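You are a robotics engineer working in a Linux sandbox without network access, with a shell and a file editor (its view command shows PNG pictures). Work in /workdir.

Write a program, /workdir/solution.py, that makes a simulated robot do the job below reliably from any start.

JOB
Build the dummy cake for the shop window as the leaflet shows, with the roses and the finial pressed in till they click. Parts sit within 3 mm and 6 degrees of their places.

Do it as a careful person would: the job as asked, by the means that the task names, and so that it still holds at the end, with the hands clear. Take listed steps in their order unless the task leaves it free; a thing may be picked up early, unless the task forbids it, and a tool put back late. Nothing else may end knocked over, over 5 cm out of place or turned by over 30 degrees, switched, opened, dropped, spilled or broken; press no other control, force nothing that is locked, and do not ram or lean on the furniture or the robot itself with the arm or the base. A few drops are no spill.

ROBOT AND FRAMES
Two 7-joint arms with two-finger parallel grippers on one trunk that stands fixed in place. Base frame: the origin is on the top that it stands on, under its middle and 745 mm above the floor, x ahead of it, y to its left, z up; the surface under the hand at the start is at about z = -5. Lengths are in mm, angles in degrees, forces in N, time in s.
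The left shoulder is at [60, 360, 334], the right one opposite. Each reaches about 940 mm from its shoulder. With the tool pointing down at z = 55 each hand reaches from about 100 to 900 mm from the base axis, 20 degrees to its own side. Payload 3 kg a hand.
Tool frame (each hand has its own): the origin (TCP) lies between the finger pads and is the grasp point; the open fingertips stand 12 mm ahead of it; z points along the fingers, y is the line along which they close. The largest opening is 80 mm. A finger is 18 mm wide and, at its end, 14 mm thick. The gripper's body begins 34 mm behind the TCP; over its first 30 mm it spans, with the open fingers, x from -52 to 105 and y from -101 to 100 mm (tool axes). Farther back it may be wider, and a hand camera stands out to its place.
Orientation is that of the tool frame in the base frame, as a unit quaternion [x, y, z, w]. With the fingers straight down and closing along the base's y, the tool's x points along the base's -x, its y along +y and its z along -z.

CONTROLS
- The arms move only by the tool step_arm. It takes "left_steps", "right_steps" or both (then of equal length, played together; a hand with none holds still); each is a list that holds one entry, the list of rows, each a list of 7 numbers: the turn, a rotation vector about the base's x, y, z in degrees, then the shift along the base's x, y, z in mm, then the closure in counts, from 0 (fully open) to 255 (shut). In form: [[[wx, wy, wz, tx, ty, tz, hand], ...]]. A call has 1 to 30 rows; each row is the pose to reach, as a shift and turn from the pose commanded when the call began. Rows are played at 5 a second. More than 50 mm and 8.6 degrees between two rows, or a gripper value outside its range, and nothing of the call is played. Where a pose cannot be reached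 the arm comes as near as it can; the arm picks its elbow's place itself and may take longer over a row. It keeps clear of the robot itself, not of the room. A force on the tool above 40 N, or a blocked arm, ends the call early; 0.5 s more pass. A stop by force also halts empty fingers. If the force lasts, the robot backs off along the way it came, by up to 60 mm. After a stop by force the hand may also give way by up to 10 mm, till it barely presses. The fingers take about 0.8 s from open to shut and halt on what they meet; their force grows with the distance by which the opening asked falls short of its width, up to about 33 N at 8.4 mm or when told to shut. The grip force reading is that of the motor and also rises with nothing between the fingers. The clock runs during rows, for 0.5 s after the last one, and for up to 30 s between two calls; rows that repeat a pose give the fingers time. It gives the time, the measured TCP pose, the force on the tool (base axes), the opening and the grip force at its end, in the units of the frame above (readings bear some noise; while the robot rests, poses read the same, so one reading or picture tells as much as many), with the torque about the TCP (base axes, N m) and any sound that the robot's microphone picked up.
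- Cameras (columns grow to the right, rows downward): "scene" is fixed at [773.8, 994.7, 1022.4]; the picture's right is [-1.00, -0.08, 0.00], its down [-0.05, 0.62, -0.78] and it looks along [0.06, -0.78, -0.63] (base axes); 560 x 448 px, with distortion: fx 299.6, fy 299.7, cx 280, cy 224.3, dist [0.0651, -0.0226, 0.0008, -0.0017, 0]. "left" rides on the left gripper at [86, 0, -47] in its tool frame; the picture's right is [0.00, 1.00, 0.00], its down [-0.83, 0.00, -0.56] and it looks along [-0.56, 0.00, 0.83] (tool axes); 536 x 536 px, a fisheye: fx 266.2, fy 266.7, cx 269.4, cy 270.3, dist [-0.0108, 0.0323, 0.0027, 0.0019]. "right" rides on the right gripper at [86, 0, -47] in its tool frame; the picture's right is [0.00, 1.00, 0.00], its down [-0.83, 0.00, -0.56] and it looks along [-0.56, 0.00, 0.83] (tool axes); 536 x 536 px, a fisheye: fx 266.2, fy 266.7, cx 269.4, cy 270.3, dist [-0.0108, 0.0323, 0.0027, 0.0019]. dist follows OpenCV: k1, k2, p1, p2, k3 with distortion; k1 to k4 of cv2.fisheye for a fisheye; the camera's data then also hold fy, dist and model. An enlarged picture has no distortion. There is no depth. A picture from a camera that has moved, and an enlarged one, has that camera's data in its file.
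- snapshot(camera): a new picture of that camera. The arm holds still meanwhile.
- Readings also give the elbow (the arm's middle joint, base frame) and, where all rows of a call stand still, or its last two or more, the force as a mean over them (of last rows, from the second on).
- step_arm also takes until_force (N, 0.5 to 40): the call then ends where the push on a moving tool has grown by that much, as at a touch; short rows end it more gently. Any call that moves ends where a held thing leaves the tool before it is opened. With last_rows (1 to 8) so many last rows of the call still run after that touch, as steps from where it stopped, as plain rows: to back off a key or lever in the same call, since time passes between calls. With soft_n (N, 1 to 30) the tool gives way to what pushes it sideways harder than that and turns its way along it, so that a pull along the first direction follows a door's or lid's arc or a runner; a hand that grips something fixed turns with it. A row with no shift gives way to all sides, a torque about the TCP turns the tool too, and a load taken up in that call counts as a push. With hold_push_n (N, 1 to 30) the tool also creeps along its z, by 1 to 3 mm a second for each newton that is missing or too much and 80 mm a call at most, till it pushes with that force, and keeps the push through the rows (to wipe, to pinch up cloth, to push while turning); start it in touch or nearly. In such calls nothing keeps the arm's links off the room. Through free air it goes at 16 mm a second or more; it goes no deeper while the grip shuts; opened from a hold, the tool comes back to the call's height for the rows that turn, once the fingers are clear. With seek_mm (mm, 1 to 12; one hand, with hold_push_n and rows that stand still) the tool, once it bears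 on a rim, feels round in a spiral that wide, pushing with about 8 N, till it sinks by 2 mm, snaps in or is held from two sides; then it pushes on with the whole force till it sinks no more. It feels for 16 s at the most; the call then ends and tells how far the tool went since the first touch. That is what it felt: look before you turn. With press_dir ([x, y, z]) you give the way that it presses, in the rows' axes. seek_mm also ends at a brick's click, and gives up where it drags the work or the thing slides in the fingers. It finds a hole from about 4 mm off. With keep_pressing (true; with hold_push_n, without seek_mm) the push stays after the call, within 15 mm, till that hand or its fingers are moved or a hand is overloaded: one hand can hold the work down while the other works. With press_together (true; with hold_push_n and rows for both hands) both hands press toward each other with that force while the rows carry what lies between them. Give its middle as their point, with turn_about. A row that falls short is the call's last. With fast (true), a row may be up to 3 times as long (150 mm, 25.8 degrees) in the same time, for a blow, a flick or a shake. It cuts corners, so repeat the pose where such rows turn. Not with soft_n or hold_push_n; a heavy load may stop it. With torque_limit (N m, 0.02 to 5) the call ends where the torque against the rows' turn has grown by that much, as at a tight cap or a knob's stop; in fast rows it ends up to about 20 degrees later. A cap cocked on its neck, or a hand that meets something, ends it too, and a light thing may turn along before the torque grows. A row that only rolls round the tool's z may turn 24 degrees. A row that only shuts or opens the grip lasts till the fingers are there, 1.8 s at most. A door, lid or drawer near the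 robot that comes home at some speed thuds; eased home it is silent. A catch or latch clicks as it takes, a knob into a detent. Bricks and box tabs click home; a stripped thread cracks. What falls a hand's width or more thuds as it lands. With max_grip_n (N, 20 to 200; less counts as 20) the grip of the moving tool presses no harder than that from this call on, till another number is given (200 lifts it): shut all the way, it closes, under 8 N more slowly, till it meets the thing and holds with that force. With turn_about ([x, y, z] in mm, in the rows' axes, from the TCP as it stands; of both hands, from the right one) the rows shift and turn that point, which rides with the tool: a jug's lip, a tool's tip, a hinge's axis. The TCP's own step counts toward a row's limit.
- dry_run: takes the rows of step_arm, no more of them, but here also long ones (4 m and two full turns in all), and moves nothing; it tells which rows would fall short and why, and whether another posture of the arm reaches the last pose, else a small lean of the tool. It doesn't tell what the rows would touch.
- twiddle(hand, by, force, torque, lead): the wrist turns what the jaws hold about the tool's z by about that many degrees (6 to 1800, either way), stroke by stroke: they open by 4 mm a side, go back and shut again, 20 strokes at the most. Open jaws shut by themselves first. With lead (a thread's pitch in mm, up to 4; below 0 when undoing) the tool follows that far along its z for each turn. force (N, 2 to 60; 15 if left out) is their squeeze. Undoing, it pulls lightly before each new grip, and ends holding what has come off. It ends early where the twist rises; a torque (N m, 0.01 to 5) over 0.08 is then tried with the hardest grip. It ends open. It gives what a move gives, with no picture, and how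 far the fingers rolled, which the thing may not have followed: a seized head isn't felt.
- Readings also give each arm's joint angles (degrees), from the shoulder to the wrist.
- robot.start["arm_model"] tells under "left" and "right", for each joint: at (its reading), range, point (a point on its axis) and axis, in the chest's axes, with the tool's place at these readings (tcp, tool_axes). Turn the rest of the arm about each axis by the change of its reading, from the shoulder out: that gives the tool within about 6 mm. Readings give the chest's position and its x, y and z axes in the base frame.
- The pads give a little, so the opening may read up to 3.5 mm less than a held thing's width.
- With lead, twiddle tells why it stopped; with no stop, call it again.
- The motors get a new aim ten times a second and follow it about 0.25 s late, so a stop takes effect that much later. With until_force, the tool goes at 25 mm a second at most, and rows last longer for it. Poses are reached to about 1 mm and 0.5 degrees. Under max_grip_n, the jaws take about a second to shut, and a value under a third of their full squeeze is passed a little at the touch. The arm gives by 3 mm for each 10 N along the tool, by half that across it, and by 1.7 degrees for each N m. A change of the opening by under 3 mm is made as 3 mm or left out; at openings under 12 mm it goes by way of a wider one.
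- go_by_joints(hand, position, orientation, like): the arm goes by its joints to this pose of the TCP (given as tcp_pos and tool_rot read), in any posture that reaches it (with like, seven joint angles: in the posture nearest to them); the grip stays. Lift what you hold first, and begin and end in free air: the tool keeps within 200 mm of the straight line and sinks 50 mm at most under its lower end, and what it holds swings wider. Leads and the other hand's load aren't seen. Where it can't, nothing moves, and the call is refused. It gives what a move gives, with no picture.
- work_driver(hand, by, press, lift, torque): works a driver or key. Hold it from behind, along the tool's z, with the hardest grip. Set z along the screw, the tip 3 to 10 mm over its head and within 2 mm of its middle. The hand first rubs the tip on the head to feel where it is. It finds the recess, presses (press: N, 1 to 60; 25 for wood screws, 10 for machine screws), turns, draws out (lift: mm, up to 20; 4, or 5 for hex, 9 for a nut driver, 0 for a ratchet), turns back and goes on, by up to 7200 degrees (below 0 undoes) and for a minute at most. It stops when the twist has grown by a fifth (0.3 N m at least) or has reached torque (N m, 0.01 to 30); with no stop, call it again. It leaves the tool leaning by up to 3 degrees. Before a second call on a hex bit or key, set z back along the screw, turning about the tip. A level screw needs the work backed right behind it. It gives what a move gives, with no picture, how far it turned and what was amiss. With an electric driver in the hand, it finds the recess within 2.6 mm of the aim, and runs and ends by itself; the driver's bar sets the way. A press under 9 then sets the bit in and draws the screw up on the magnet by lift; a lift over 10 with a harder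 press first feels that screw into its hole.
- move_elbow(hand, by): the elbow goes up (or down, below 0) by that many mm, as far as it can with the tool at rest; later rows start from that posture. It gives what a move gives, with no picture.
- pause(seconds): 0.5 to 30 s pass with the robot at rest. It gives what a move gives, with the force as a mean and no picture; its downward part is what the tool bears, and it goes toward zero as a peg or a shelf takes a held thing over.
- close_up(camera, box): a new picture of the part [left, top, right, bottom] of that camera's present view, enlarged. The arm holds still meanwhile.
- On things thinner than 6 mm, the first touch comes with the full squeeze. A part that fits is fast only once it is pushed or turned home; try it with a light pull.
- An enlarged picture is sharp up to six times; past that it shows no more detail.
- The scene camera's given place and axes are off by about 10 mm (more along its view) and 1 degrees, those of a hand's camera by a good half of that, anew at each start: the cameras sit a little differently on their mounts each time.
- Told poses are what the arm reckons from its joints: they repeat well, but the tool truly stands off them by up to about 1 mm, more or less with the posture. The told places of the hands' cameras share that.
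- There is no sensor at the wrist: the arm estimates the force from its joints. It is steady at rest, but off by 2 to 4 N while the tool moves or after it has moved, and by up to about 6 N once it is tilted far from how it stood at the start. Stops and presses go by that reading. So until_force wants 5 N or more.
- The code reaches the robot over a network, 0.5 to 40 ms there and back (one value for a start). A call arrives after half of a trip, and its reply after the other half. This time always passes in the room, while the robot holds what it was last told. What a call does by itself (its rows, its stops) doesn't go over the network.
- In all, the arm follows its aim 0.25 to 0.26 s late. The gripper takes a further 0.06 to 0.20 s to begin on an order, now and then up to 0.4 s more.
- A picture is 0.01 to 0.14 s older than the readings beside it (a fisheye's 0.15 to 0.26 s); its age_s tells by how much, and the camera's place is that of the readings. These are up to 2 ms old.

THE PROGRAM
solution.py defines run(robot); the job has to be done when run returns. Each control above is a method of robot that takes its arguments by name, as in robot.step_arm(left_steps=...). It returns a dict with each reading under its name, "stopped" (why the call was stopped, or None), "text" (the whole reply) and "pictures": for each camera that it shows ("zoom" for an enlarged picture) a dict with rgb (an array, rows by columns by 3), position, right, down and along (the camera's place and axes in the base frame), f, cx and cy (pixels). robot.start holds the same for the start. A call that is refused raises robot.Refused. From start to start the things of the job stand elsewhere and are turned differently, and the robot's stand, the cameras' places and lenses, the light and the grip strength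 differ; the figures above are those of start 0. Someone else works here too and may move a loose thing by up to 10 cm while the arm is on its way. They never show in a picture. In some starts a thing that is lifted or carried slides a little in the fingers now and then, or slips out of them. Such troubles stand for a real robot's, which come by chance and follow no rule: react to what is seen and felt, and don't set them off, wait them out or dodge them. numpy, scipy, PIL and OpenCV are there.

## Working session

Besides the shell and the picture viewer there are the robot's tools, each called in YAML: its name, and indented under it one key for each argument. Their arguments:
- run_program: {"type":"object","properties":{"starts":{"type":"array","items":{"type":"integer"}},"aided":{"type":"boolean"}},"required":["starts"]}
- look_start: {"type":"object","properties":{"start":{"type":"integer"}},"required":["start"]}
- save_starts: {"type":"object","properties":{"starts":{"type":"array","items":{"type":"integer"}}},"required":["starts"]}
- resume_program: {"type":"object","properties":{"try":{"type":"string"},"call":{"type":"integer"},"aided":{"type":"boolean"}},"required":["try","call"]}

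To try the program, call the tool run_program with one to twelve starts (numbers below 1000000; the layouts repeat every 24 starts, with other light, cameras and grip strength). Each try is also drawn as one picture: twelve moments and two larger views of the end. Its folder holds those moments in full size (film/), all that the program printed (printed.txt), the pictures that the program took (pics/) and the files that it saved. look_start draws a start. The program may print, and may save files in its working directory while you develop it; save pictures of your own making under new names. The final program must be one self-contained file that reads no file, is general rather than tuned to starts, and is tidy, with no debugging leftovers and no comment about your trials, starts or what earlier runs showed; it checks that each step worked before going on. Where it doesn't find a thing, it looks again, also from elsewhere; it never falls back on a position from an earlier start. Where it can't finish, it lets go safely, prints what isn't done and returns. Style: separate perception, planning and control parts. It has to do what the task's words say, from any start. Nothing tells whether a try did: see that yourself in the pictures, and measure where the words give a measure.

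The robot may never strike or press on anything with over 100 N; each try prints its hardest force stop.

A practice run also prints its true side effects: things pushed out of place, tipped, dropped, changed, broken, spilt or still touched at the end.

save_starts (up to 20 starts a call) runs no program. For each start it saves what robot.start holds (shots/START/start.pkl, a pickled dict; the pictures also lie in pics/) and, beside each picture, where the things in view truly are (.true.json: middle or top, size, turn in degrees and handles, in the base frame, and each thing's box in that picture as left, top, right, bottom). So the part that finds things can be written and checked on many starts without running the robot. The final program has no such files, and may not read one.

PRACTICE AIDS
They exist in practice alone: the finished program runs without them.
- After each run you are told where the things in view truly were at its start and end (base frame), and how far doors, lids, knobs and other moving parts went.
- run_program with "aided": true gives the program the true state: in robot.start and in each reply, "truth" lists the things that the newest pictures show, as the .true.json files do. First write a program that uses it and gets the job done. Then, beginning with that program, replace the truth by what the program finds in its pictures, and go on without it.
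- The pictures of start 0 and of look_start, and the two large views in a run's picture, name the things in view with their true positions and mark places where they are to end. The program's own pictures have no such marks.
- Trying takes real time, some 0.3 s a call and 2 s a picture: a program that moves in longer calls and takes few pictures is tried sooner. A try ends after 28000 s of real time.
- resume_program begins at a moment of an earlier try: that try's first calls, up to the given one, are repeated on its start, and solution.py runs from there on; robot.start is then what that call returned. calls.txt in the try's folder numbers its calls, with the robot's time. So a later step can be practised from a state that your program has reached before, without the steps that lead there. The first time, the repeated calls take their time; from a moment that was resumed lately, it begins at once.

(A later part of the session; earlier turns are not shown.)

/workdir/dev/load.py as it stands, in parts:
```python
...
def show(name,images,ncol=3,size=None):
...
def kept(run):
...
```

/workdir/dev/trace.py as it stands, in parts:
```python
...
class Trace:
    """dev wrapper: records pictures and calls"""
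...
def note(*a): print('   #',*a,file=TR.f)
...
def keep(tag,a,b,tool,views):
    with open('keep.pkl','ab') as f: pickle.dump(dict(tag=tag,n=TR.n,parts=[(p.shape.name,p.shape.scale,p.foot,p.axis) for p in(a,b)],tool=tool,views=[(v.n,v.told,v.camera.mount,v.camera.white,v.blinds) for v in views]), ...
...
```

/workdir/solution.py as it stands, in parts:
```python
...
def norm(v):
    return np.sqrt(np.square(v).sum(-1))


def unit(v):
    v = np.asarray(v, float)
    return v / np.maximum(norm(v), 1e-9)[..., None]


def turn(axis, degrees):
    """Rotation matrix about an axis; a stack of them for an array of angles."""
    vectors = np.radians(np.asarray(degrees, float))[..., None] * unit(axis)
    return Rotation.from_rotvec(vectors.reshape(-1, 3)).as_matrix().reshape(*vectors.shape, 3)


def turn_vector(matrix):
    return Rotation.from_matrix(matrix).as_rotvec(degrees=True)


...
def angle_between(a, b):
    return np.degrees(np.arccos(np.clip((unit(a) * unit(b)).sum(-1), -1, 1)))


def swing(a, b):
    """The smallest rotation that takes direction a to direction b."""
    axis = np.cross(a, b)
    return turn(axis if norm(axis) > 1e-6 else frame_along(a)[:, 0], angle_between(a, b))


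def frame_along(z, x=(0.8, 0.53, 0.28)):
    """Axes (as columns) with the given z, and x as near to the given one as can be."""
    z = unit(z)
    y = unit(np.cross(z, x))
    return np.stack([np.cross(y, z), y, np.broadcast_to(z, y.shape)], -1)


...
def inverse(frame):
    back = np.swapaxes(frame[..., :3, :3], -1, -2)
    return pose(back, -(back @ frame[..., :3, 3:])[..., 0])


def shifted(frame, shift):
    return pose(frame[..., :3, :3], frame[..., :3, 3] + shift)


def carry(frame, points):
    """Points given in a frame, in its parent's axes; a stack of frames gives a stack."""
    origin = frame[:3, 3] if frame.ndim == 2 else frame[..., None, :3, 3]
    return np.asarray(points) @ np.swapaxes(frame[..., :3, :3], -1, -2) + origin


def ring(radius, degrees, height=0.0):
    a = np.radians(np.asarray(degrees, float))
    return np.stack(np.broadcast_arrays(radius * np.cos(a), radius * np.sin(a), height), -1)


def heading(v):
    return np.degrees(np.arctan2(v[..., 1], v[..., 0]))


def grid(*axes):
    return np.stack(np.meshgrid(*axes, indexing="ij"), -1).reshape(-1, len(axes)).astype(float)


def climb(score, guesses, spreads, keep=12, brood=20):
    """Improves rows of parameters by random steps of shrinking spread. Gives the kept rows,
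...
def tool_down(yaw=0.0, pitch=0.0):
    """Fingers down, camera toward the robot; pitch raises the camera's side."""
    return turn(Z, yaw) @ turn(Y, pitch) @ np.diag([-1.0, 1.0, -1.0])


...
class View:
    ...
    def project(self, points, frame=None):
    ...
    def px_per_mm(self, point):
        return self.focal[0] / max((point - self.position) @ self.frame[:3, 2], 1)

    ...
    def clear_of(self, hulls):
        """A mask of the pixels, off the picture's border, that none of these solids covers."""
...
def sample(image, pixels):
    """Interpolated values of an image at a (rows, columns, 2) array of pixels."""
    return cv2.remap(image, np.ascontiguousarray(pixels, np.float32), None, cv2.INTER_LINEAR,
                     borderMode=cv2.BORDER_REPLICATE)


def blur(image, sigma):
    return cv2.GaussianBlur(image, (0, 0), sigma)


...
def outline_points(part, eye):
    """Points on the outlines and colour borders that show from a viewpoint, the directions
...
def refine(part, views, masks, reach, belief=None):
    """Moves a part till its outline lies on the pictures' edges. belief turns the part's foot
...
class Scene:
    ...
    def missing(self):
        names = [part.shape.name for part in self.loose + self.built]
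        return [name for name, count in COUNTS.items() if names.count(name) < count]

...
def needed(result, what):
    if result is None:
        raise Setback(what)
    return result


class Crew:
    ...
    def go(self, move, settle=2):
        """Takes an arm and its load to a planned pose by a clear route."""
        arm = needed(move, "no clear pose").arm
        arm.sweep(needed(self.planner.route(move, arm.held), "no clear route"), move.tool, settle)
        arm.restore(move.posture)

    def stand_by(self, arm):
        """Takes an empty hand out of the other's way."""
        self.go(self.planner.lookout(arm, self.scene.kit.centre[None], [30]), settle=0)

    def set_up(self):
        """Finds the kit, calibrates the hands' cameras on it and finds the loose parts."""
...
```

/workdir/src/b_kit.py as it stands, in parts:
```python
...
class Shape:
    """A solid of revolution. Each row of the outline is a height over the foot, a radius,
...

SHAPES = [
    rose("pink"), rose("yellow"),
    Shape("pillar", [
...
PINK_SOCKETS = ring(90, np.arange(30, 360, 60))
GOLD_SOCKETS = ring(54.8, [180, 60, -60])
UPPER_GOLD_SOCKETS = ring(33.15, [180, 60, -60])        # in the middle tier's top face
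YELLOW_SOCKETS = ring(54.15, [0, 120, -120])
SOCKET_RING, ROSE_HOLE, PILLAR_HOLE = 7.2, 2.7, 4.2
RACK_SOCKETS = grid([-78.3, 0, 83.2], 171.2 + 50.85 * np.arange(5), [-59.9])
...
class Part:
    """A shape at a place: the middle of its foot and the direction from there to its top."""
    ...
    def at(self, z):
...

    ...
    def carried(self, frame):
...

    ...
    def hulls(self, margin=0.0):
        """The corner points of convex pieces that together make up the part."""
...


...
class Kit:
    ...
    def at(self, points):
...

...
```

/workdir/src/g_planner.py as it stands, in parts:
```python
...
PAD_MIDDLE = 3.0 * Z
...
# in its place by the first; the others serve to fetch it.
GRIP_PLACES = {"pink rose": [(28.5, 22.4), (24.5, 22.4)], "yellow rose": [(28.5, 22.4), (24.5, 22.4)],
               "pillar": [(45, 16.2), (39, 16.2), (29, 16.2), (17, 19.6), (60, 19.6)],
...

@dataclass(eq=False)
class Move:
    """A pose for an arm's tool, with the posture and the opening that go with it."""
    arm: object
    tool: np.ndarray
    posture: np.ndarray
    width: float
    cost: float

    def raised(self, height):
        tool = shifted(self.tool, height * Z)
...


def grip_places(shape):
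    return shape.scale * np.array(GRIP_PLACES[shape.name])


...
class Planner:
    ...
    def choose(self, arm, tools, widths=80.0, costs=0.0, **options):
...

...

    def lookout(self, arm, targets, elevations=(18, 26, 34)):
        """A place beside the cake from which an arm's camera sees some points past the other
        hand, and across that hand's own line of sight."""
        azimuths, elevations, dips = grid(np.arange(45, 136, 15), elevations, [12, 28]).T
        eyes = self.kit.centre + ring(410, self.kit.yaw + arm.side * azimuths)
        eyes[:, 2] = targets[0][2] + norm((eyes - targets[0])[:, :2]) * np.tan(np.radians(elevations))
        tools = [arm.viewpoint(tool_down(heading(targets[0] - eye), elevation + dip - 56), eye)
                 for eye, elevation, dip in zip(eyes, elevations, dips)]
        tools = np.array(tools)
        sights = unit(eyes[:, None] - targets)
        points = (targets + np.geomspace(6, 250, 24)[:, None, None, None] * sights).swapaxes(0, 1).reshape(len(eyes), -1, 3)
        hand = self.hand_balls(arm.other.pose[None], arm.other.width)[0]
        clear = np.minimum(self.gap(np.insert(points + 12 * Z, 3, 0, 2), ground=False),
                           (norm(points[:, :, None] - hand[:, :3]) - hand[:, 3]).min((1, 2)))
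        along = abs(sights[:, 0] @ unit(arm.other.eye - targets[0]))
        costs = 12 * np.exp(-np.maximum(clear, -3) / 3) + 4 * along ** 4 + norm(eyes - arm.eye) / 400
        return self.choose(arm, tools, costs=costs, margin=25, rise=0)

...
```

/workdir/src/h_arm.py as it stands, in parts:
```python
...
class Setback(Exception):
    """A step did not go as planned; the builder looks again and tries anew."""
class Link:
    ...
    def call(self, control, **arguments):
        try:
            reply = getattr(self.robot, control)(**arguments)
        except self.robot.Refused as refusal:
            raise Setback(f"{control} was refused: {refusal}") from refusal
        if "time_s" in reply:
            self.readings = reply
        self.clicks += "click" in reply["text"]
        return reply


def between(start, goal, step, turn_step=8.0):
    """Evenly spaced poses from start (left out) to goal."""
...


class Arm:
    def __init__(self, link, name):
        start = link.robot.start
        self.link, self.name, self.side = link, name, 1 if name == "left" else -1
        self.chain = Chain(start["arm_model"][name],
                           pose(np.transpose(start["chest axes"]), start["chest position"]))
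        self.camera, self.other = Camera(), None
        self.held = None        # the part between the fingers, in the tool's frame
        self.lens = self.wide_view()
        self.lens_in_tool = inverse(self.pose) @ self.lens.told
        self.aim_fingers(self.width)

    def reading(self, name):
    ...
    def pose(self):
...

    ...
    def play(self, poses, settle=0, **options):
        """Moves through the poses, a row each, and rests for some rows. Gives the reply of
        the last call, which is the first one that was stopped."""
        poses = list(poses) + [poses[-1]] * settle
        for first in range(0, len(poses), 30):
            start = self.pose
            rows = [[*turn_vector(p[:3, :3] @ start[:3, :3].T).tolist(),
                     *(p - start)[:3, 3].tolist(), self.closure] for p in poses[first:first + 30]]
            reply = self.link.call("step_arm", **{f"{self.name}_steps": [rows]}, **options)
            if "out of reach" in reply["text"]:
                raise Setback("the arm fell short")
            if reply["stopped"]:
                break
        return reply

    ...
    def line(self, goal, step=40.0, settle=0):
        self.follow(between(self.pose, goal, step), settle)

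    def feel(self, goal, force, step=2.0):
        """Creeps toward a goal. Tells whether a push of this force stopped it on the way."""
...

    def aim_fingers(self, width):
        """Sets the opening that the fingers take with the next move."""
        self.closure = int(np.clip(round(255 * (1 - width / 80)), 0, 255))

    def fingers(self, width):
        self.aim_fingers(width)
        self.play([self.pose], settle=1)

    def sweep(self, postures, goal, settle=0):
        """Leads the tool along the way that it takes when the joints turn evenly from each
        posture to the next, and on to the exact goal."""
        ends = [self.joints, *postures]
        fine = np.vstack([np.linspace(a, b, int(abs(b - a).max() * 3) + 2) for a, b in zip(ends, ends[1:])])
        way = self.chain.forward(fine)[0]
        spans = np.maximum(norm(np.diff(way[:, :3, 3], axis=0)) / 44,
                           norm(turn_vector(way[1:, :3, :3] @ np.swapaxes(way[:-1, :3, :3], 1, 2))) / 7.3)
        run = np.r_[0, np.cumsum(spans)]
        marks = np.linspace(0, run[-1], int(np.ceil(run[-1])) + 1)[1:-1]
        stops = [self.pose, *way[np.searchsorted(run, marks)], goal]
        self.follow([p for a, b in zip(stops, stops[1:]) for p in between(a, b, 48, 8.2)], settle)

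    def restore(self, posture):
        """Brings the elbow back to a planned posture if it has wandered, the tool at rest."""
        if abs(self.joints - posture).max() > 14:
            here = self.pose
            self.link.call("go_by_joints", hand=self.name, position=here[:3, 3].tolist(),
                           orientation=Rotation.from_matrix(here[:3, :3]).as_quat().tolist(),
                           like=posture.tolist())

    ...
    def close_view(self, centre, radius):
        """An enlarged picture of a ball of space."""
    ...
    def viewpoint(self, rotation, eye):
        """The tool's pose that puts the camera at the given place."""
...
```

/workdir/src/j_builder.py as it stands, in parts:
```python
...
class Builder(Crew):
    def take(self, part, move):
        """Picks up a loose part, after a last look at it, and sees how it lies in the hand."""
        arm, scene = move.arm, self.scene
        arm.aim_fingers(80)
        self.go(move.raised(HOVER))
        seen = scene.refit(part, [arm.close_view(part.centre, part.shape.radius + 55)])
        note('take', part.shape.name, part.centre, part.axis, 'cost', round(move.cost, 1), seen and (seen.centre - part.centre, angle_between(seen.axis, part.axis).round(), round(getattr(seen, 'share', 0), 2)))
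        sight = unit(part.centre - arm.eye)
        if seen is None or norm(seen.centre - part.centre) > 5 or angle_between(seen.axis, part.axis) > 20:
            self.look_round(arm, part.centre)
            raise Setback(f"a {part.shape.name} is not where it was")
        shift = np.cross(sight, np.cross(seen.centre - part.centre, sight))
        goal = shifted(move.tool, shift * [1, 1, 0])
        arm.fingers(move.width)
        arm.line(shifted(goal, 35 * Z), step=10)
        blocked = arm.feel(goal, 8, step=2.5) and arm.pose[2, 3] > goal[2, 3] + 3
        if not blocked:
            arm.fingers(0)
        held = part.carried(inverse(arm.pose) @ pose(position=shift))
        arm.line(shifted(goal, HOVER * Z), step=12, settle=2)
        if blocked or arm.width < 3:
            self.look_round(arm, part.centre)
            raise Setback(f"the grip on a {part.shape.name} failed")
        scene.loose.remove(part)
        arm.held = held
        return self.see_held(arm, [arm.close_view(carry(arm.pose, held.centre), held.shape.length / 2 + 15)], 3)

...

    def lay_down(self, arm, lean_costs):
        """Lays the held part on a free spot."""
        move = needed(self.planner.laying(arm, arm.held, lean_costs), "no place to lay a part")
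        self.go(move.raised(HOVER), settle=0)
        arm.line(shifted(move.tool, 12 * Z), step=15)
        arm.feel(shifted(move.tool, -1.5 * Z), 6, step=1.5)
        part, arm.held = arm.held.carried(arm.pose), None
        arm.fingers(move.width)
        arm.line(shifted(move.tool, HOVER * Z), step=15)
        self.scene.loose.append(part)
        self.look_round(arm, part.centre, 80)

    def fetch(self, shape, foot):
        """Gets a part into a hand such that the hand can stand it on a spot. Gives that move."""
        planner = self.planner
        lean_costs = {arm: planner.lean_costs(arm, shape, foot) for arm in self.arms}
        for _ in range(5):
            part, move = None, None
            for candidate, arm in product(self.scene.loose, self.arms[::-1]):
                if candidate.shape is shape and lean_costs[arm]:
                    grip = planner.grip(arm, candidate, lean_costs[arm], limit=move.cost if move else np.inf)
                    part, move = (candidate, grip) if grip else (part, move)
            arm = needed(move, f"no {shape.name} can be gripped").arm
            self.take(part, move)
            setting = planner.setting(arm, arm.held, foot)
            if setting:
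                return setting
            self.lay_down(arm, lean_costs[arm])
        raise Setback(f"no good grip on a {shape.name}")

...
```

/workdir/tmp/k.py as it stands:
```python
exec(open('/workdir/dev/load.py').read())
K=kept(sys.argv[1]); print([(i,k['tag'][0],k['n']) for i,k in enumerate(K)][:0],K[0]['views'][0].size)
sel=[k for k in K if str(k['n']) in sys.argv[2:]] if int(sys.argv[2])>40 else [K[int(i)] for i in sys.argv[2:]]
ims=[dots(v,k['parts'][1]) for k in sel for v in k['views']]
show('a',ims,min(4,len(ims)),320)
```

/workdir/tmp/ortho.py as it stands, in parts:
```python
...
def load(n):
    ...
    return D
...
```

```bash
cd /workdir && cat > src/e_checks.py <<'EOF'
# ======================================================================================
# Perception: held parts and their places
# ======================================================================================

def smoothed(view, point):
    return blur(np.sqrt(view.rgb + np.float32(30)), max(0.7, 0.15 * view.px_per_mm(point)))


def contrast(view, image, points, across):
    """For each row of points: how plainly the picture changes across them."""
    inner, outer = (sample(image, view.project(points + side * across)) for side in (-1, 1))
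    return np.sqrt(norm(inner - outer)).mean(1)


def anchor(view, marks, reach=2.5):
    """Shifts a picture's camera sideways till things of known place show where they should.
    That takes the arm's own error out of what is measured near them."""
    points, across, _ = map(np.concatenate, zip(*(outline_points(mark, view.position) for mark in marks)))
    axes, image = frame_along(points.mean(0) - view.position)[:, :2], smoothed(view, points[0])

    def score(shifts, _):
        return (contrast(view, image, points + (shifts @ axes.T)[:, None], 0.25 * across)
                * (1 - 0.06 * (norm(shifts) / reach) ** 2))

    steps = np.linspace(-reach, reach, 21)
    view.told = shifted(view.told, -axes @ climb(score, grid(steps, steps), [0.1, 0.04], keep=4)[0])


def fit_rings(views, frame, rings):
    """Turns and shifts a frame in its plane till the pictures show a threefold pattern of rings
    (pairs of centres and a radius) in it. Also gives how far they stand out from the rest."""
    spokes = ring(1, np.arange(0, 360, 18))
    points = np.vstack([centre + radius * spokes for centres, radius in rings for centre in centres])
    across = np.tile(spokes, (len(points) // len(spokes), 1))
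    images = [smoothed(view, frame[:3, 3]) for view in views]

    def frames(rows):
        return frame @ pose(turn(Z, rows[:, 2]), rows * [1, 1, 0])

    def score(rows, spread):
        moved = frames(rows)
        steps = max(0.3, 1.5 * spread) * across @ np.swapaxes(moved[:, :3, :3], 1, 2)
        return sum(contrast(view, image, carry(moved, points), steps) for view, image in zip(views, images))

    rows = grid(np.arange(-3, 4, 1.5), np.arange(-3, 4, 1.5), np.arange(-60, 60, 2))
    best = climb(score, rows, np.geomspace(0.8, 0.05, 7), keep=6)[:1]
    return frames(best)[0], score(best, 0.3)[0] / np.median(score(rows[::7], 0.3))


def visible(view, part):
    """The pixels in which a part near its place can show: those that no finger covers."""
    return view.clear_of([hull for hull in view.blinds
                          if norm(hull.mean(0) - view.position) < norm(part.centre - view.position) + 5])


def fit_held(part, tool, view):
    """The place of a gripped part, which may have slid and pivoted between the pads, by the
    hand's own camera. Also gives the share of its outline that the picture bears out."""
    pads, closing = carry(tool, PAD_MIDDLE), tool[:3, 1]
    height, mask = (pads - part.foot) @ part.axis, visible(view, part)

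    def belief(new):
        return np.r_[(new.at(height) - part.at(height)) / 2, (new.at(height) - pads) @ closing]

    best = part, 0.0
    for rotation in turn(closing, [0, -12, 12, -25, 25]):
        start = part.carried(pose(rotation, pads - rotation @ pads))
        best = max(best, refine(start, [view], [mask], 3.5, belief), key=lambda fit: fit[1])
        if best[1] > 0.75:
            break
    return best


def cross_check(part, eye, view):
    """Corrects a part's place, as measured from one viewpoint, by a picture from another."""
    sight = unit(part.centre - eye)

    def belief(new):
        shifts = new.at(np.array([0, part.shape.length])) - part.at(np.array([0, part.shape.length]))
        shifts = shifts - 0.75 * np.outer(shifts @ sight, sight)
        return np.r_[8 * shifts.mean(0), 12 * (shifts[1] - shifts[0])]

    return refine(part, [view], [visible(view, part)], 2.5, belief)


def fit_placed(part, views):
    """The true place of a part that should stand as given, and the share of its outline seen."""
    sunk = [] if part.shape.is_tier else [h for h, z in zip(part.hulls(1), part.shape.z) if z < part.shape.seat - 1]
    masks = [visible(view, part) & view.clear_of(sunk) for view in views]
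    return refine(part, views, masks, 3, lambda new: np.r_[new.foot - part.foot, 30 * (new.axis - part.axis)])


EOF
python3 - <<'EOF'
p='/workdir/src/b_kit.py'; s=open(p).read()
s=s.replace('''SHAPES = [
''','''def socket(name, hole):
    return Shape(name, [(0, 0, "gold"), (0, 7.2, "gold"), (0, hole, "trim"), (0, 0, None)])


SHAPES = [
    socket("rose socket", 2.7), socket("pillar socket", 4.2),
''')
s=s.replace("SOCKET_RING, ROSE_HOLE, PILLAR_HOLE = 7.2, 2.7, 4.2","SOCKET_RING, PILLAR_HOLE, PILLAR_HEIGHT = 7.2, 4.2, 49.6")
open(p,'w').write(s)
p='/workdir/src/h_arm.py'; s=open(p).read()
s=s.replace('''self.clicks += "click" in reply["text"]''','''self.clicks += any(line.startswith("heard") and ("snap" in line or "click" in line)
                           for line in reply["text"].splitlines())''')
s=s.replace('''        self.aim_fingers(self.width)
''','''        self.aim = self.pose    # the pose last commanded
        self.aim_fingers(self.width)
''')
s=s.replace('''            start = self.pose
            rows = [[*turn_vector(p[:3, :3] @ start[:3, :3].T).tolist(),
                     *(p - start)[:3, 3].tolist(), self.closure] for p in poses[first:first + 30]]
            reply = self.link.call("step_arm", **{f"{self.name}_steps": [rows]}, **options)
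            if "out of reach" in reply["text"]:
                raise Setback("the arm fell short")
''','''            batch = poses[first:first + 30]
            rows = [[*turn_vector(p[:3, :3] @ self.aim[:3, :3].T).tolist(),
                     *(p - self.aim)[:3, 3].tolist(), self.closure] for p in batch]
            reply = self.link.call("step_arm", **{f"{self.name}_steps": [rows]}, **options)
            fell_short = "out of reach" in reply["text"]
            self.aim = self.pose if fell_short or reply["stopped"] else batch[-1]
            if fell_short:
                raise Setback("the arm fell short")
''')
s=s.replace("between(self.pose, goal","between(self.aim, goal").replace("self.play([self.pose], settle=1)","self.play([self.aim], settle=1)").replace("stops = [self.pose, *way","stops = [self.aim, *way")
s=s.replace("            here = self.pose\n","            here = self.aim\n")
s=s.replace('''    def aim_fingers(''','''    def press(self, most=30.0):
        """Presses down harder and harder, giving way sideways, till something clicks."""
        start, rest, clicks = self.aim, self.force, self.link.clicks
        for _ in range(14):
            push = self.force - rest
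            if self.link.clicks > clicks or push[2] > most:
                break
            self.play([shifted(self.aim, [0.2 * push[0], 0.2 * push[1], -1.8])])
        self.line(pose(start[:3, :3], self.pose[:3, 3]), step=6)

    def aim_fingers(''')
open(p,'w').write(s)
p='/workdir/src/g_planner.py'; s=open(p).read()
a=s.index('    def lookout('); b=s.index('        sights = unit(eyes[:, None] - targets)')
s=s[:a]+'''    def lookout(self, arm, targets, elevations=(18, 26, 34), middle=None, distance=410):
        """A place beside the cake (or another middle) from which an arm's camera sees some
        points past the other hand, and across that hand's own line of sight."""
        azimuths, elevations, dips = grid(np.arange(45, 136, 15), elevations, [12, 28]).T
        eyes = (self.kit.centre if middle is None else middle) + ring(distance, self.kit.yaw + arm.side * azimuths)
        eyes[:, 2] = targets[0][2] + norm((eyes - targets[0])[:, :2]) * np.tan(np.radians(elevations))
        tools = np.array([arm.viewpoint(tool_down(heading(targets[0] - eye), pitch), eye)
                          for eye, pitch in zip(eyes, elevations + dips - 56)])
'''+s[b:]
s=s.replace('''def grip_places(shape):''','''@dataclass(eq=False)
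class Place:
    """Where a part belongs."""
    part: Part
    entry: float        # how far over its place the part first meets its hole, pins or post
    marks: list         # things of known place that show next to it
    yaw: float = 0.0    # of a tier: the heading of one of the pillars under it


def grip_places(shape):''')
open(p,'w').write(s)
p='/workdir/src/j_builder.py'; s=open(p).read()
a=s.index("        return self.see_held(arm, [arm.close_view"); b=s.index("    def lay_down(")
s=s[:a]+'''        self.see_held(arm)

    @staticmethod
    def see_held(arm):
        """Measures how a hand holds its part. Gives the picture."""
        expected = arm.held.carried(arm.pose)
        view = arm.close_view(expected.centre, max(expected.shape.length / 2, expected.shape.radius) + 15)
        seen, share = fit_held(expected, arm.pose, view)
        note('held', round(share, 2), 'moved', seen.foot - expected.foot, 'axis', seen.axis, angle_between(seen.axis, expected.axis).round(1))
        keep('held', expected, seen, arm.pose, [view])
        arm.held = seen.carried(inverse(arm.pose))
        return view

'''+s[b:]
a=s.index("    def fetch(")
s=s[:a]+'''    def fetch(self, place):
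        """Gets a part into a hand such that the hand can put it in its place. Gives that move."""
        planner, shape, foot = self.planner, place.part.shape, place.part.foot
        lean_costs = {arm: {90: 0} if shape.is_tier else planner.lean_costs(arm, shape, foot) for arm in self.arms}
        for _ in range(5):
            part, move = None, None
            for candidate, arm in product(self.scene.loose, self.arms[::-1]):
                if candidate.shape is shape and lean_costs[arm]:
                    grip = planner.grip(arm, candidate, lean_costs[arm], limit=move.cost if move else np.inf)
                    part, move = (candidate, grip) if grip else (part, move)
            arm = needed(move, f"no {shape.name} can be gripped").arm
            self.take(part, move)
            yaws = place.yaw - self.hole_heading(arm) + np.array([0, 120, 240]) if shape.is_tier else range(0, 360, 10)
            setting = planner.setting(arm, arm.held, foot, yaws)
            if setting:
                return setting
            self.lay_down(arm, lean_costs[arm])
        raise Setback(f"no good grip on a {shape.name}")

    def hole_heading(self, arm):
        """Finds the holes in the underside of a held tier. Gives the heading of one of them
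        when the tier is swung upright from the tool's frame."""
        kit, shape = self.scene.kit, arm.held.shape
        if shape.name == "middle tier":     # its gold sockets lie in line with the holes
            view = self.see_held(arm)
            frame = self.top_face(arm.held.carried(arm.pose), [view])
        else:
            self.go(self.planner.choose(arm, pose([tool_down(yaw) for yaw in range(-90, 91, 30)], [430, 0, 460]), rise=0))
            self.see_held(arm)
            tier = arm.held.carried(arm.pose)
            self.go(self.planner.lookout(arm.other, tier.foot[None], [-30], tier.foot, 290))
            view = arm.other.close_view(tier.centre, 70)
            tier, share = cross_check(tier, arm.eye, view)
            frame, clarity = fit_rings([view], tier.frame, [(kit.scale * UPPER_GOLD_SOCKETS, kit.scale * PILLAR_HOLE)])
            note('underside', round(share, 2), round(clarity, 2), frame[:3, 3] - tier.foot)
            keep('under', tier, tier, frame, [view])
            self.stand_by(arm.other)
        return heading(swing(arm.held.axis, Z) @ arm.pose[:3, :3].T @ -frame[:3, 0])

    def top_face(self, tier, views):
        """The frame of the middle tier's sockets."""
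        scale = self.scene.kit.scale
        start = shifted(tier.frame, tier.shape.seat * tier.axis)
        frame, clarity = fit_rings(views, start, [(scale * UPPER_GOLD_SOCKETS, scale * SOCKET_RING),
                                                  (scale * UPPER_GOLD_SOCKETS, scale * PILLAR_HOLE),
                                                  (scale * YELLOW_SOCKETS, scale * SOCKET_RING)])
        note('face', round(clarity, 2), frame[:3, 3] - start[:3, 3], heading(frame[:3, 0]).round(1) % 120)
        return frame

    def line_up(self, arm, place):
        """Brings a held part just over its place, by both cameras. Gives the tool's pose
        in which the part will be home."""
        goal = place.part
        for _ in range(4):
            self.see_held(arm)
            part = arm.held.carried(arm.pose)
            view = arm.other.close_view(goal.foot + place.entry * Z, goal.shape.radius + 30)
            before = view.position
            anchor(view, place.marks)
            seen, share = cross_check(part, arm.eye, view)
            note('cross', round(share, 2), 'anchor', view.position - before, 'moved', seen.foot - part.foot, 'off', seen.foot - goal.foot, seen.axis[:2])
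            keep('cross', part, seen, arm.pose, [view])
            rotation = swing(seen.axis, goal.axis)
            home = pose(rotation, goal.foot - rotation @ seen.foot) @ arm.pose
            arm.line(shifted(home, (place.entry + 5) * Z), step=4, settle=1)
            if norm((seen.foot - goal.foot)[:2]) < 1.2 and angle_between(seen.axis, goal.axis) < 2.5:
                break
        return home

    def put(self, place):
        """Fetches a part, puts it in its place and lets go of it."""
        move, goal = self.fetch(place), place.part
        arm, clicks = move.arm, self.link.clicks
        self.go(move.raised(45), settle=0)
        arm.line(shifted(move.tool, (place.entry + 9) * Z), step=8)
        self.go(self.planner.lookout(arm.other, goal.foot + (place.entry + np.c_[[0, 8, 16]]) * Z))
        for _ in range(3):
            home = self.line_up(arm, place)
            arm.feel(shifted(home, -3 * Z), 6, step=1.5)
            note('short by', (arm.pose - home)[:3, 3], 'tilt', angle_between(home[:3, 2], -Z).round())
            if (arm.pose - home)[2, 3] < 0.4 * place.entry:
                break
            arm.line(shifted(home, (place.entry + 9) * Z), step=4, settle=1)
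        else:
            raise Setback(f"the {goal.shape.name} does not go in")
        if goal.shape.is_rose or goal.shape.name == "finial":
            if self.link.clicks == clicks:
                arm.press()
            note('clicked', self.link.clicks > clicks, (arm.pose - home)[:3, 3])
        arm.held = None
        arm.fingers(move.width)
        arm.line(shifted(home, 45 * Z), step=8, settle=1)
        views = [arm.other.close_view(goal.centre, goal.shape.radius + 30)]
        seen, share = fit_placed(goal, views)
        note('placed', goal.shape.name, round(share, 2), seen.foot - goal.foot, seen.axis[:2])
        keep('placed', goal, seen, arm.pose, views)
        self.scene.built.append(goal)
        self.stand_by(arm)

    def sockets(self, name, frame, pattern):
        kit = self.scene.kit
        shape = kit.shapes[name]
        mark = kit.shapes["rose socket" if shape.is_rose else "pillar socket"]
        for mouth in carry(frame, kit.scale * pattern):
            yield Place(Part(shape, mouth - shape.seat * Z, Z), shape.seat, [Part(mark, mouth, Z)])

    def on_pillars(self, name, frame):
        kit = self.scene.kit
        tier = Part(kit.shapes[name], frame[:3, 3] + kit.scale * PILLAR_HEIGHT * Z, Z)
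        return Place(tier, 5.6 * kit.scale, self.scene.built[-3:], heading(-frame[:3, 0]))

    def places(self):
        """The leaflet's steps, in its order."""
        kit = self.scene.kit
        yield from self.sockets("pink rose", kit.frame, PINK_SOCKETS)
        yield from self.sockets("pillar", kit.frame, GOLD_SOCKETS)
        yield self.on_pillars("middle tier", kit.frame)
        face = self.top_face(self.scene.built[-1], [self.view_from_above(self.scene.built[-1])])
        yield from self.sockets("yellow rose", face, YELLOW_SOCKETS)
        yield from self.sockets("pillar", face, UPPER_GOLD_SOCKETS)
        yield self.on_pillars("top tier", face)
        top = self.scene.built[-1]
        yield Place(Part(kit.shapes["finial"], top.at(top.shape.seat), Z), top.shape.length - top.shape.seat, [top])

    def view_from_above(self, tier):
        arm, face = self.arms[0], tier.at(tier.shape.seat)
        self.go(self.planner.lookout(arm, face[None] + 30 * Z, [45], distance=200))
        view = arm.close_view(face, tier.shape.radius + 10)
        self.stand_by(arm)
        return view


'''
open(p,'w').write(s)
EOF
cat > dev/e7.py <<'EOF'
def run(robot):
    b=Builder(Trace(robot)); b.set_up(); kit=b.scene.kit
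    note('kit',kit.centre,kit.yaw,kit.scale,len(b.scene.loose),b.scene.missing())
    for place in b.places():
        if place.part.shape.name=='pink rose': continue
        try: b.put(place)
        except Setback as e: print('setback',place.part.shape.name,str(e)[:100]); note('SETBACK',e); break
EOF
cat > mk.sh <<'EOF'
cat src/*.py dev/trace.py dev/$1.py > solution.py && python3 -c "import solution"
EOF
cat > tr.sh <<'EOF'
# tr.sh run pattern
grep -E "$2" runs/$1/trace.txt | sed 's/ q \[[^]]*\]//; s/np.float64//g; s/  */ /g; s/\[ /[/g; s/: the force on the tool changed.*//' | cut -c1-${3:-150}
EOF
sh mk.sh e7
```

```text
(no output)
```

run_program:
  starts: [0,1,3]
  aided: true

```text
start 0: the program ran to its end; ended at 243 s after 152 calls; force stops 0; side effects: none; picture: runs/013_start0/film.png
truly, at the start (base frame, mm): middle cake tier middle [554.0, -198.0, 48.0], turned 113.0 degrees; top cake tier middle [718.0, -365.0, 42.0], turned -43.0 degrees; cake pillar middle [737.0, 259.0, 29.0], turned 84.0 degrees; cake pillar middle [490.0, 253.0, 45.0], turned 93.0 degrees; cake pillar middle [379.0, 445.0, 5.0], turned 72.0 degrees; cake pillar middle [725.0, 158.0, 17.0], turned -77.0 degrees; cake pillar middle [502.0, 468.0, 5.0], turned 109.0 degrees; cake pillar middle [749.0, 386.0, 5.0], turned 20.0 degrees; pink sugar rose middle [704.0, 249.0, 20.0], turned -44.0 degrees; pink sugar rose middle [774.0, 401.0, 4.0], turned 108.0 degrees; pink sugar rose middle [652.0, 262.0, 28.0], turned 3.0 degrees; pink sugar rose middle [445.0, 236.0, 20.0], turned -163.0 degrees; pink sugar rose middle [704.0, 362.0, 18.0], turned -162.0 degrees; pink sugar rose middle [569.0, 494.0, 6.0], turned -120.0 degrees; yellow sugar rose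 middle [706.0, 313.0, 20.0], turned -43.0 degrees; yellow sugar rose middle [369.0, 307.0, 6.0], turned 5.0 degrees
truly, at the end (base frame, mm): middle cake tier middle [553.0, -197.0, 48.0], turned 112.0 degrees; top cake tier middle [718.0, -365.0, 42.0], turned -43.0 degrees; cake pillar middle [526.0, 31.0, 105.0], turned 174.0 degrees; cake pillar middle [605.0, 83.0, 105.0], turned 178.0 degrees; cake pillar middle [379.0, 445.0, 5.0], turned 72.0 degrees; cake pillar middle [610.0, -12.0, 105.0], turned -75.0 degrees; cake pillar middle [502.0, 468.0, 5.0], turned 109.0 degrees; cake pillar middle [749.0, 386.0, 5.0], turned 20.0 degrees; pink sugar rose middle [704.0, 249.0, 20.0], turned -44.0 degrees; pink sugar rose middle [774.0, 401.0, 4.0], turned 108.0 degrees; pink sugar rose middle [652.0, 262.0, 28.0], turned 3.0 degrees; pink sugar rose middle [445.0, 236.0, 20.0], turned -163.0 degrees; pink sugar rose middle [704.0, 362.0, 18.0], turned -162.0 degrees; pink sugar rose middle [569.0, 494.0, 6.0], turned -120.0 degrees; yellow sugar rose middle [706.0, 313.0, 20.0], turned -43.0 degrees; yellow sugar rose middle [369.0, 307.0, 6.0], turned 5.0 degrees
setback middle tier stopped in row 5 (right hand): the held thing left the tool; the commanded pose is now the measured

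start 1: the program ran to its end; ended at 501 s after 328 calls; force stops 0; side effects: none; picture: runs/013_start1/film.png
truly, at the start (base frame, mm): middle cake tier middle [506.0, -303.0, 46.0], turned 109.0 degrees; top cake tier middle [679.0, -424.0, 41.0], turned -104.0 degrees; cake pillar middle [684.0, 89.0, 11.0], turned -88.0 degrees; cake pillar middle [671.0, 276.0, 29.0], turned 77.0 degrees; cake pillar middle [687.0, 39.0, 29.0], turned -87.0 degrees; cake pillar middle [640.0, 134.0, 19.0], turned -148.0 degrees; cake pillar middle [431.0, 274.0, 44.0], turned 92.0 degrees; cake pillar middle [329.0, 186.0, 6.0], turned 153.0 degrees; pink sugar rose middle [399.0, 132.0, 20.0], turned -44.0 degrees; pink sugar rose middle [630.0, 354.0, 7.0], turned -102.0 degrees; pink sugar rose middle [669.0, 137.0, 10.0], turned -19.0 degrees; pink sugar rose middle [551.0, 344.0, 7.0], turned -153.0 degrees; pink sugar rose middle [667.0, -172.0, 20.0], turned 157.0 degrees; pink sugar rose middle [638.0, 184.0, 20.0], turned -51.0 degrees; yellow sugar rose middle [352.0, 309.0, 12.0], turned 176.0 degrees; yellow sugar rose middle [382.0, 248.0, 20.0], turned -86.0 degrees
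truly, at the end (base frame, mm): middle cake tier middle [517.0, -79.0, 164.0], turned -148.0 degrees; top cake tier middle [679.0, -424.0, 41.0], turned -104.0 degrees; cake pillar middle [486.0, -81.0, 196.0], turned -36.0 degrees; cake pillar middle [466.0, -80.0, 101.0], turned 80.0 degrees; cake pillar middle [545.0, -122.0, 101.0], turned -137.0 degrees; cake pillar middle [534.0, -106.0, 196.0], turned 165.0 degrees; cake pillar middle [542.0, -33.0, 101.0], turned 132.0 degrees; cake pillar middle [532.0, -51.0, 196.0], turned 43.0 degrees; pink sugar rose middle [399.0, 132.0, 20.0], turned -45.0 degrees; pink sugar rose middle [630.0, 354.0, 7.0], turned -102.0 degrees; pink sugar rose middle [669.0, 137.0, 10.0], turned -19.0 degrees; pink sugar rose middle [551.0, 344.0, 7.0], turned -153.0 degrees; pink sugar rose middle [667.0, -172.0, 20.0], turned 157.0 degrees; pink sugar rose middle [638.0, 184.0, 20.0], turned -51.0 degrees; yellow sugar rose middle [493.0, -125.0, 180.0], turned 24.0 degrees; yellow sugar rose middle [568.0, -77.0, 180.0], turned 32.0 degrees
setback pillar no clear route

start 3: the program ran to its end; ended at 156 s after 111 calls; force stops 0; side effects: dummy pillar1 is still touched; picture: runs/013_start3/film.png
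truly, at the start (base frame, mm): middle cake tier middle [542.0, -353.0, 46.0], turned -154.0 degrees; top cake tier middle [733.0, -443.0, 37.0], turned 23.0 degrees; cake pillar middle [392.0, 118.0, 5.0], turned -89.0 degrees; cake pillar middle [500.0, 107.0, 44.0], turned 89.0 degrees; cake pillar middle [501.0, 156.0, 44.0], turned 88.0 degrees; cake pillar middle [747.0, -2.0, 11.0], turned -96.0 degrees; cake pillar middle [699.0, 84.0, 18.0], turned -175.0 degrees; cake pillar middle [577.0, 292.0, 29.0], turned 111.0 degrees; pink sugar rose middle [440.0, 325.0, 7.0], turned -3.0 degrees; pink sugar rose middle [423.0, 225.0, 11.0], turned -162.0 degrees; pink sugar rose middle [688.0, 28.0, 18.0], turned -110.0 degrees; pink sugar rose middle [702.0, 269.0, 20.0], turned -50.0 degrees; pink sugar rose middle [411.0, -6.0, 5.0], turned -108.0 degrees; pink sugar rose middle [647.0, 302.0, 6.0], turned -19.0 degrees; yellow sugar rose middle [800.0, 133.0, 4.0], turned 17.0 degrees; yellow sugar rose middle [724.0, 138.0, 18.0], turned -134.0 degrees
truly, at the end (base frame, mm): middle cake tier middle [542.0, -353.0, 46.0], turned -154.0 degrees; top cake tier middle [733.0, -443.0, 37.0], turned 23.0 degrees; cake pillar middle [392.0, 118.0, 5.0], turned -89.0 degrees; cake pillar middle [500.0, 108.0, 119.0], turned 89.0 degrees; cake pillar middle [595.0, -63.0, 101.0], turned 87.0 degrees; cake pillar middle [747.0, -2.0, 11.0], turned -96.0 degrees; cake pillar middle [699.0, 84.0, 18.0], turned -175.0 degrees; cake pillar middle [515.0, -106.0, 101.0], turned 115.0 degrees; pink sugar rose middle [440.0, 325.0, 7.0], turned -3.0 degrees; pink sugar rose middle [423.0, 225.0, 11.0], turned -162.0 degrees; pink sugar rose middle [688.0, 28.0,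 18.0], turned -110.0 degrees; pink sugar rose middle [702.0, 269.0, 20.0], turned -50.0 degrees; pink sugar rose middle [411.0, -6.0, 5.0], turned -108.0 degrees; pink sugar rose middle [647.0, 302.0, 6.0], turned -19.0 degrees; yellow sugar rose middle [800.0, 133.0, 4.0], turned 17.0 degrees; yellow sugar rose middle [724.0, 138.0, 18.0], turned -134.0 degrees
setback pillar no clear route
```

```bash
cd /workdir && tail -7 runs/013_start0/trace.txt | cut -c1-330; echo; tail -5 runs/013_start3/trace.txt | cut -c1-200; echo; tail -5 runs/013_start1/trace.txt | cut -c1-200; echo;  sh tr.sh 013_start1 '# (take|cross|face|short|click|placed)|press' 130 | sed -n '/take middle/,/take pillar/p'
```

```text
   # take middle tier [ 552.95 -197.2    46.99] [-0. -0.  1.] cost 0.4 (array([0.82, 0.19, 0.04]), np.float64(0.0), np.float64(0.82))
148 235.4 r fingers<take<fetch<put  [553.2, -197.5, 154.8] F [0.0, 0.9, 0.8] w 24.6 q [18, 11, 1, 134, 0, 35, 78] 
149 236.9 r line<take<fetch<put  [554.2, -196.8, 115.5] F [0.3, -0.7, 1.1] w 24.6 q [18, 16, 1, 134, 0, 30, 78] 
150 240.2 r feel<take<fetch<put {'until_force': 8} [553.5, -197.1, 79.8] F [0.0, 0.5, 2.5] w 24.6 q [18, 21, 0, 133, 0, 25, 78] 
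151 241.3 r fingers<take<fetch<put  [553.5, -197.1, 79.8] F [-0.1, 0.3, 2.5] w 15.1 q [18, 21, 0, 133, 0, 25, 78] 
152 242.8 r line<take<fetch<put  [553.3, -197.2, 132.5] F [1.6, 0.2, 2.1] w 0.0 q [18, 14, 0, 134, 0, 32, 78] ['stopped in row 5 (right hand): the held thing left the tool; the commanded pose is now the measured one']
   # SETBACK stopped in row 5 (right hand): the held thing left the tool; the commanded pose is now the measured one

109 153.6 r fingers<take<fetch<put  [500.5, 107.9, 56.0] F [0.9, -1.1, 0.5] w 15.3 q [40, 41, 4, 100, 19, 44, -120] 
110 155.9 r line<take<fetch<put  [500.5, 107.9, 131.2] F [0.4, -0.7, -1.2] w 15.3 q [40, 33, 4, 102, 18, 51, -117] 
111 r pic close_view<see_held<take<fetch<put
   # held 0.98 moved [1.19 0.06 0.84] axis [-0.03  0.01  1.  ] 2.8
   # SETBACK no clear route

326 499.3 l fingers<put  [530.2, -112.3, 198.8] F [-2.2, 1.0, -0.2] w 24.6 q [61, 56, 1, 66, -59, 106, -48] 
327 501.2 l line<put  [530.1, -112.2, 246.9] F [-2.9, 0.3, -1.5] w 24.6 q [61, 51, 1, 67, -59, 108, -51] 
328 r pic close_view<put
   # placed pillar 0.92 [-2.83  2.44 -2.16] [-0.  0.]
   # SETBACK no clear route

 # take middle tier [506.33 -301.99 46.51] [0. 0. 1.] cost 0.2 (array([0.32, -0.59, -0.03]), (0.0), (0.7))
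 # face 3.18 [0. 0.35 0. ] 18.8
 # cross 0.89 anchor [0.12 -0.07 0.1 ] moved [-0.3 -0.12 0.08] off [-0.04 0.06 14.72] [-0.01 -0. ]
 # short by [0.12 -0.13 -1.39] tilt 0.0
 # placed middle tier 0.98 [-0.55 -0.82 -1.56] [-0. 0.]
 # face 3.8 [0.56 -0.44 0. ] 1.9
 # take yellow rose [382.18 247.93 20.22] [1. 0.05 -0.05] cost 6.0 (array([0.49, 0.02, -1.05]), (9.0), (0.89))
 # cross 0.66 anchor [0.38 0.29 0.97] moved [0.59 0.37 0.86] off [1.01 0.52 21.79] [-0.04 -0.01]
 # short by [0.62 -0.03 0.68] tilt 49.0
170 251.2 l press<put [577.9, -74.2, 194.3] F [-0.1, 0.8, 7.6] w 19.7 
171 251.9 l press<put [578.0, -74.3, 193.3] F [-0.3, 0.9, 10.9] w 19.7 ['heard: snap']
172 252.7 l line<press<put [578.1, -74.0, 193.3] F [-0.5, 0.5, 6.5] w 19.7 
 # clicked True [1.32 0.27 -0.82]
 # placed yellow rose 0.72 [-0.68 -0.21 -0.84] [0. 0.02]
 # take yellow rose [452.12 334.66 7.83] [-0.94 0.34 0.02] cost 7.8 (array([-1.36, 1.05, -1.08]), (2.0), (0.89))
 # cross 0.45 anchor [0.82 0.66 1.35] moved [1.02 -1.46 1.17] off [1.2 -1.11 21.83] [-0. -0.]
 # cross 0.48 anchor [0.72 0.73 1.4 ] moved [1.02 -1.44 1.18] off [0.37 0.15 16.8 ] [0. -0.]
 # short by [0.52 -0.26 0.51] tilt 61.0
200 301.7 l press<put [488.7, -29.8, 197.5] F [-0.6, 0.2, 5.8] w 19.7 
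201 302.4 l press<put [488.3, -29.6, 196.6] F [-2.2, 1.2, 7.4] w 19.7 ['heard: snap']
202 303.1 l line<press<put [487.5, -29.6, 196.9] F [-1.1, 0.0, 2.1] w 19.7 
 # clicked True [-0.68 -0.16 -0.39]
 # placed yellow rose 0.57 [-0.91 -0.32 -1.17] [0.01 -0.01]
 # take yellow rose [352.63 308.52 12.09] [0.04 -0.02 -1. ] cost 15.2 (array([-0.52, 0.45, 0.29]), (3.0), (0.9))
 # take yellow rose [452.52 254.64 35.76] [-0.85 -0.53 0. ] cost 3.8 (array([-0.91, -0.2 , -1.04]), (3.0), (0.84))
 # cross 0.47 anchor [0.48 0.39 1.03] moved [0.87 -0.43 -0.46] off [0.6 -0.33 20.76] [0.06 -0.02]
 # cross 0.67 anchor [0.61 0.39 0.98] moved [0.93 -0.05 1.02] off [-0.13 0.24 18.06] [-0.04 0.02]
 # cross 0.34 anchor [0.67 0.39 0.97] moved [0.6 -0.27 -0.24] off [-0.43 0.05 15.89] [0.05 -0.01]
 # cross 0.43 anchor [0.61 0.39 0.98] moved [1.01 -0.24 0.39] off [0.03 -0.01 17.6 ] [-0.04 0.01]
 # short by [0.09 -0.4 -0.49] tilt 38.0
250 380.9 l press<put [484.6, -121.0, 193.6] F [-0.5, 0.0, 7.0] w 19.7 ['heard: snap']
251 381.7 l line<press<put [484.4, -121.0, 193.8] F [-1.1, 0.5, 1.3] w 19.7 
 # clicked True [-0.71 -0.5 -1.39]
 # placed yellow rose 0.56 [-1.18 -0.45 -1.31] [0.01 0.06]
 # take pillar [684.3 88.17 11.16] [-0.95 0.06 0.31] cost 3.1 (array([-0.69, 0.16, -0.27]), (3.0), (0.88))
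```

```bash
cd /workdir && cat > tmp/k2.py <<'EOF'
exec(open('/workdir/dev/load.py').read())
def crop(v,p,im,size=240):
    r=int((max(p.shape.length/2,p.shape.radius)+14)*v.px_per_mm(p.centre)); return cv2.resize(cv2.getRectSubPix(im,(2*r,2*r),tuple(map(float,v.project(p.centre)))),(size,size))
def shot(v,p,size=240):
    r=int((max(p.shape.length/2,p.shape.radius)+14)*v.px_per_mm(p.centre)); im=crop(v,p,v.rgb,size)
    for x,y in (v.project(outline_points(p,v.position)[0])-v.project(p.centre))*size/2/r+size/2-.5:
        if 0<=x<size-1 and 0<=y<size-1: im[int(round(y)),int(round(x))]=(0,0,255)
    return im
if __name__=='__main__' and len(sys.argv)>2:
    K=[k for k in kept(sys.argv[1]) if k['tag'] in sys.argv[2] and int(sys.argv[3])<=k['n']<=int(sys.argv[4])]
    print([k['n'] for k in K]); ims=[shot(v,k['parts'][1]) for k in K for v in k['views']]
    show('a',ims,min(5,len(ims)))
EOF
python3 tmp/k2.py 013_start1 held,cross,placed 192 260; sh tr.sh 013_start1 '# (cross|short|placed)' 130 | tail -12;  sh tr.sh 013_start0 '# (cross|short|placed)' 130
```

```text
[193, 194, 196, 197, 205, 214, 232, 237, 238, 240, 241, 243, 244, 246, 247, 254]
 # short by [0.04 -0.17 11.44] tilt 41.0
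 # cross 0.89 anchor [1.21 0.38 0.35] moved [2.09 2.43 0.55] off [-0.18 0.42 22.12] [-0. -0.01]
 # short by [0.35 0.26 -1.68] tilt 41.0
 # placed pillar 0.94 [-1.19 2.4 -3.03] [0. -0.01]
 # cross 0.95 anchor [0.53 0.16 0.03] moved [1.61 3.27 -0.07] off [1.46 2.36 21.45] [0.01 0. ]
 # cross 0.95 anchor [0.88 0.22 -0.01] moved [1.68 3.22 -0.1 ] off [-0.49 0.48 17.62] [0. -0.]
 # short by [0.73 0.57 -1.67] tilt 46.0
 # placed pillar 0.94 [-2.08 3.68 -3.3 ] [0. -0.]
 # cross 0.55 anchor [0.16 0.47 0.56] moved [0.71 0.91 0.54] off [1.25 1.75 21.89] [0. -0.]
 # cross 0.36 anchor [0.23 0.56 0.6 ] moved [0.18 0.27 -1.11] off [-0.48 -0.73 16.19] [0.01 0. ]
 # short by [-0.09 -0.12 -3.07] tilt 73.0
 # placed pillar 0.92 [-2.83 2.44 -2.16] [-0. 0.]
 # cross 0.95 anchor [-0.26 -0.05 -0.21] moved [0.38 1.56 0.91] off [1.31 0.52 24.04] [-0.01 0.05]
 # cross 0.93 anchor [-0.17 -0.02 -0.12] moved [0.36 1.29 0.81] off [0.25 -0. 18.63] [-0. -0.01]
 # short by [0.44 0.38 -0.97] tilt 16.0
 # placed pillar 0.93 [1.71 3.03 -2.43] [0. -0.]
 # cross 0.94 anchor [-0.23 -0.04 -0.21] moved [0.65 0.74 0.95] off [0.8 0.79 23.53] [-0. 0.02]
 # short by [0.64 0.23 -1.38] tilt 12.0
 # placed pillar 0.94 [1.89 3.23 -2.66] [0. -0.]
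 # cross 0.78 anchor [-0.21 0.17 0.03] moved [0.2 0.83 1.02] off [-1.06 1.13 23.51] [0.02 -0. ]
 # cross 0.72 anchor [-0.32 0.22 -0.01] moved [0.34 0.77 0.94] off [-0.15 0.49 18.51] [0. -0.]
 # short by [0.53 -0.18 -0.82] tilt 29.0
 # placed pillar 0.97 [2.73 3.45 -3.26] [0. -0.]
```

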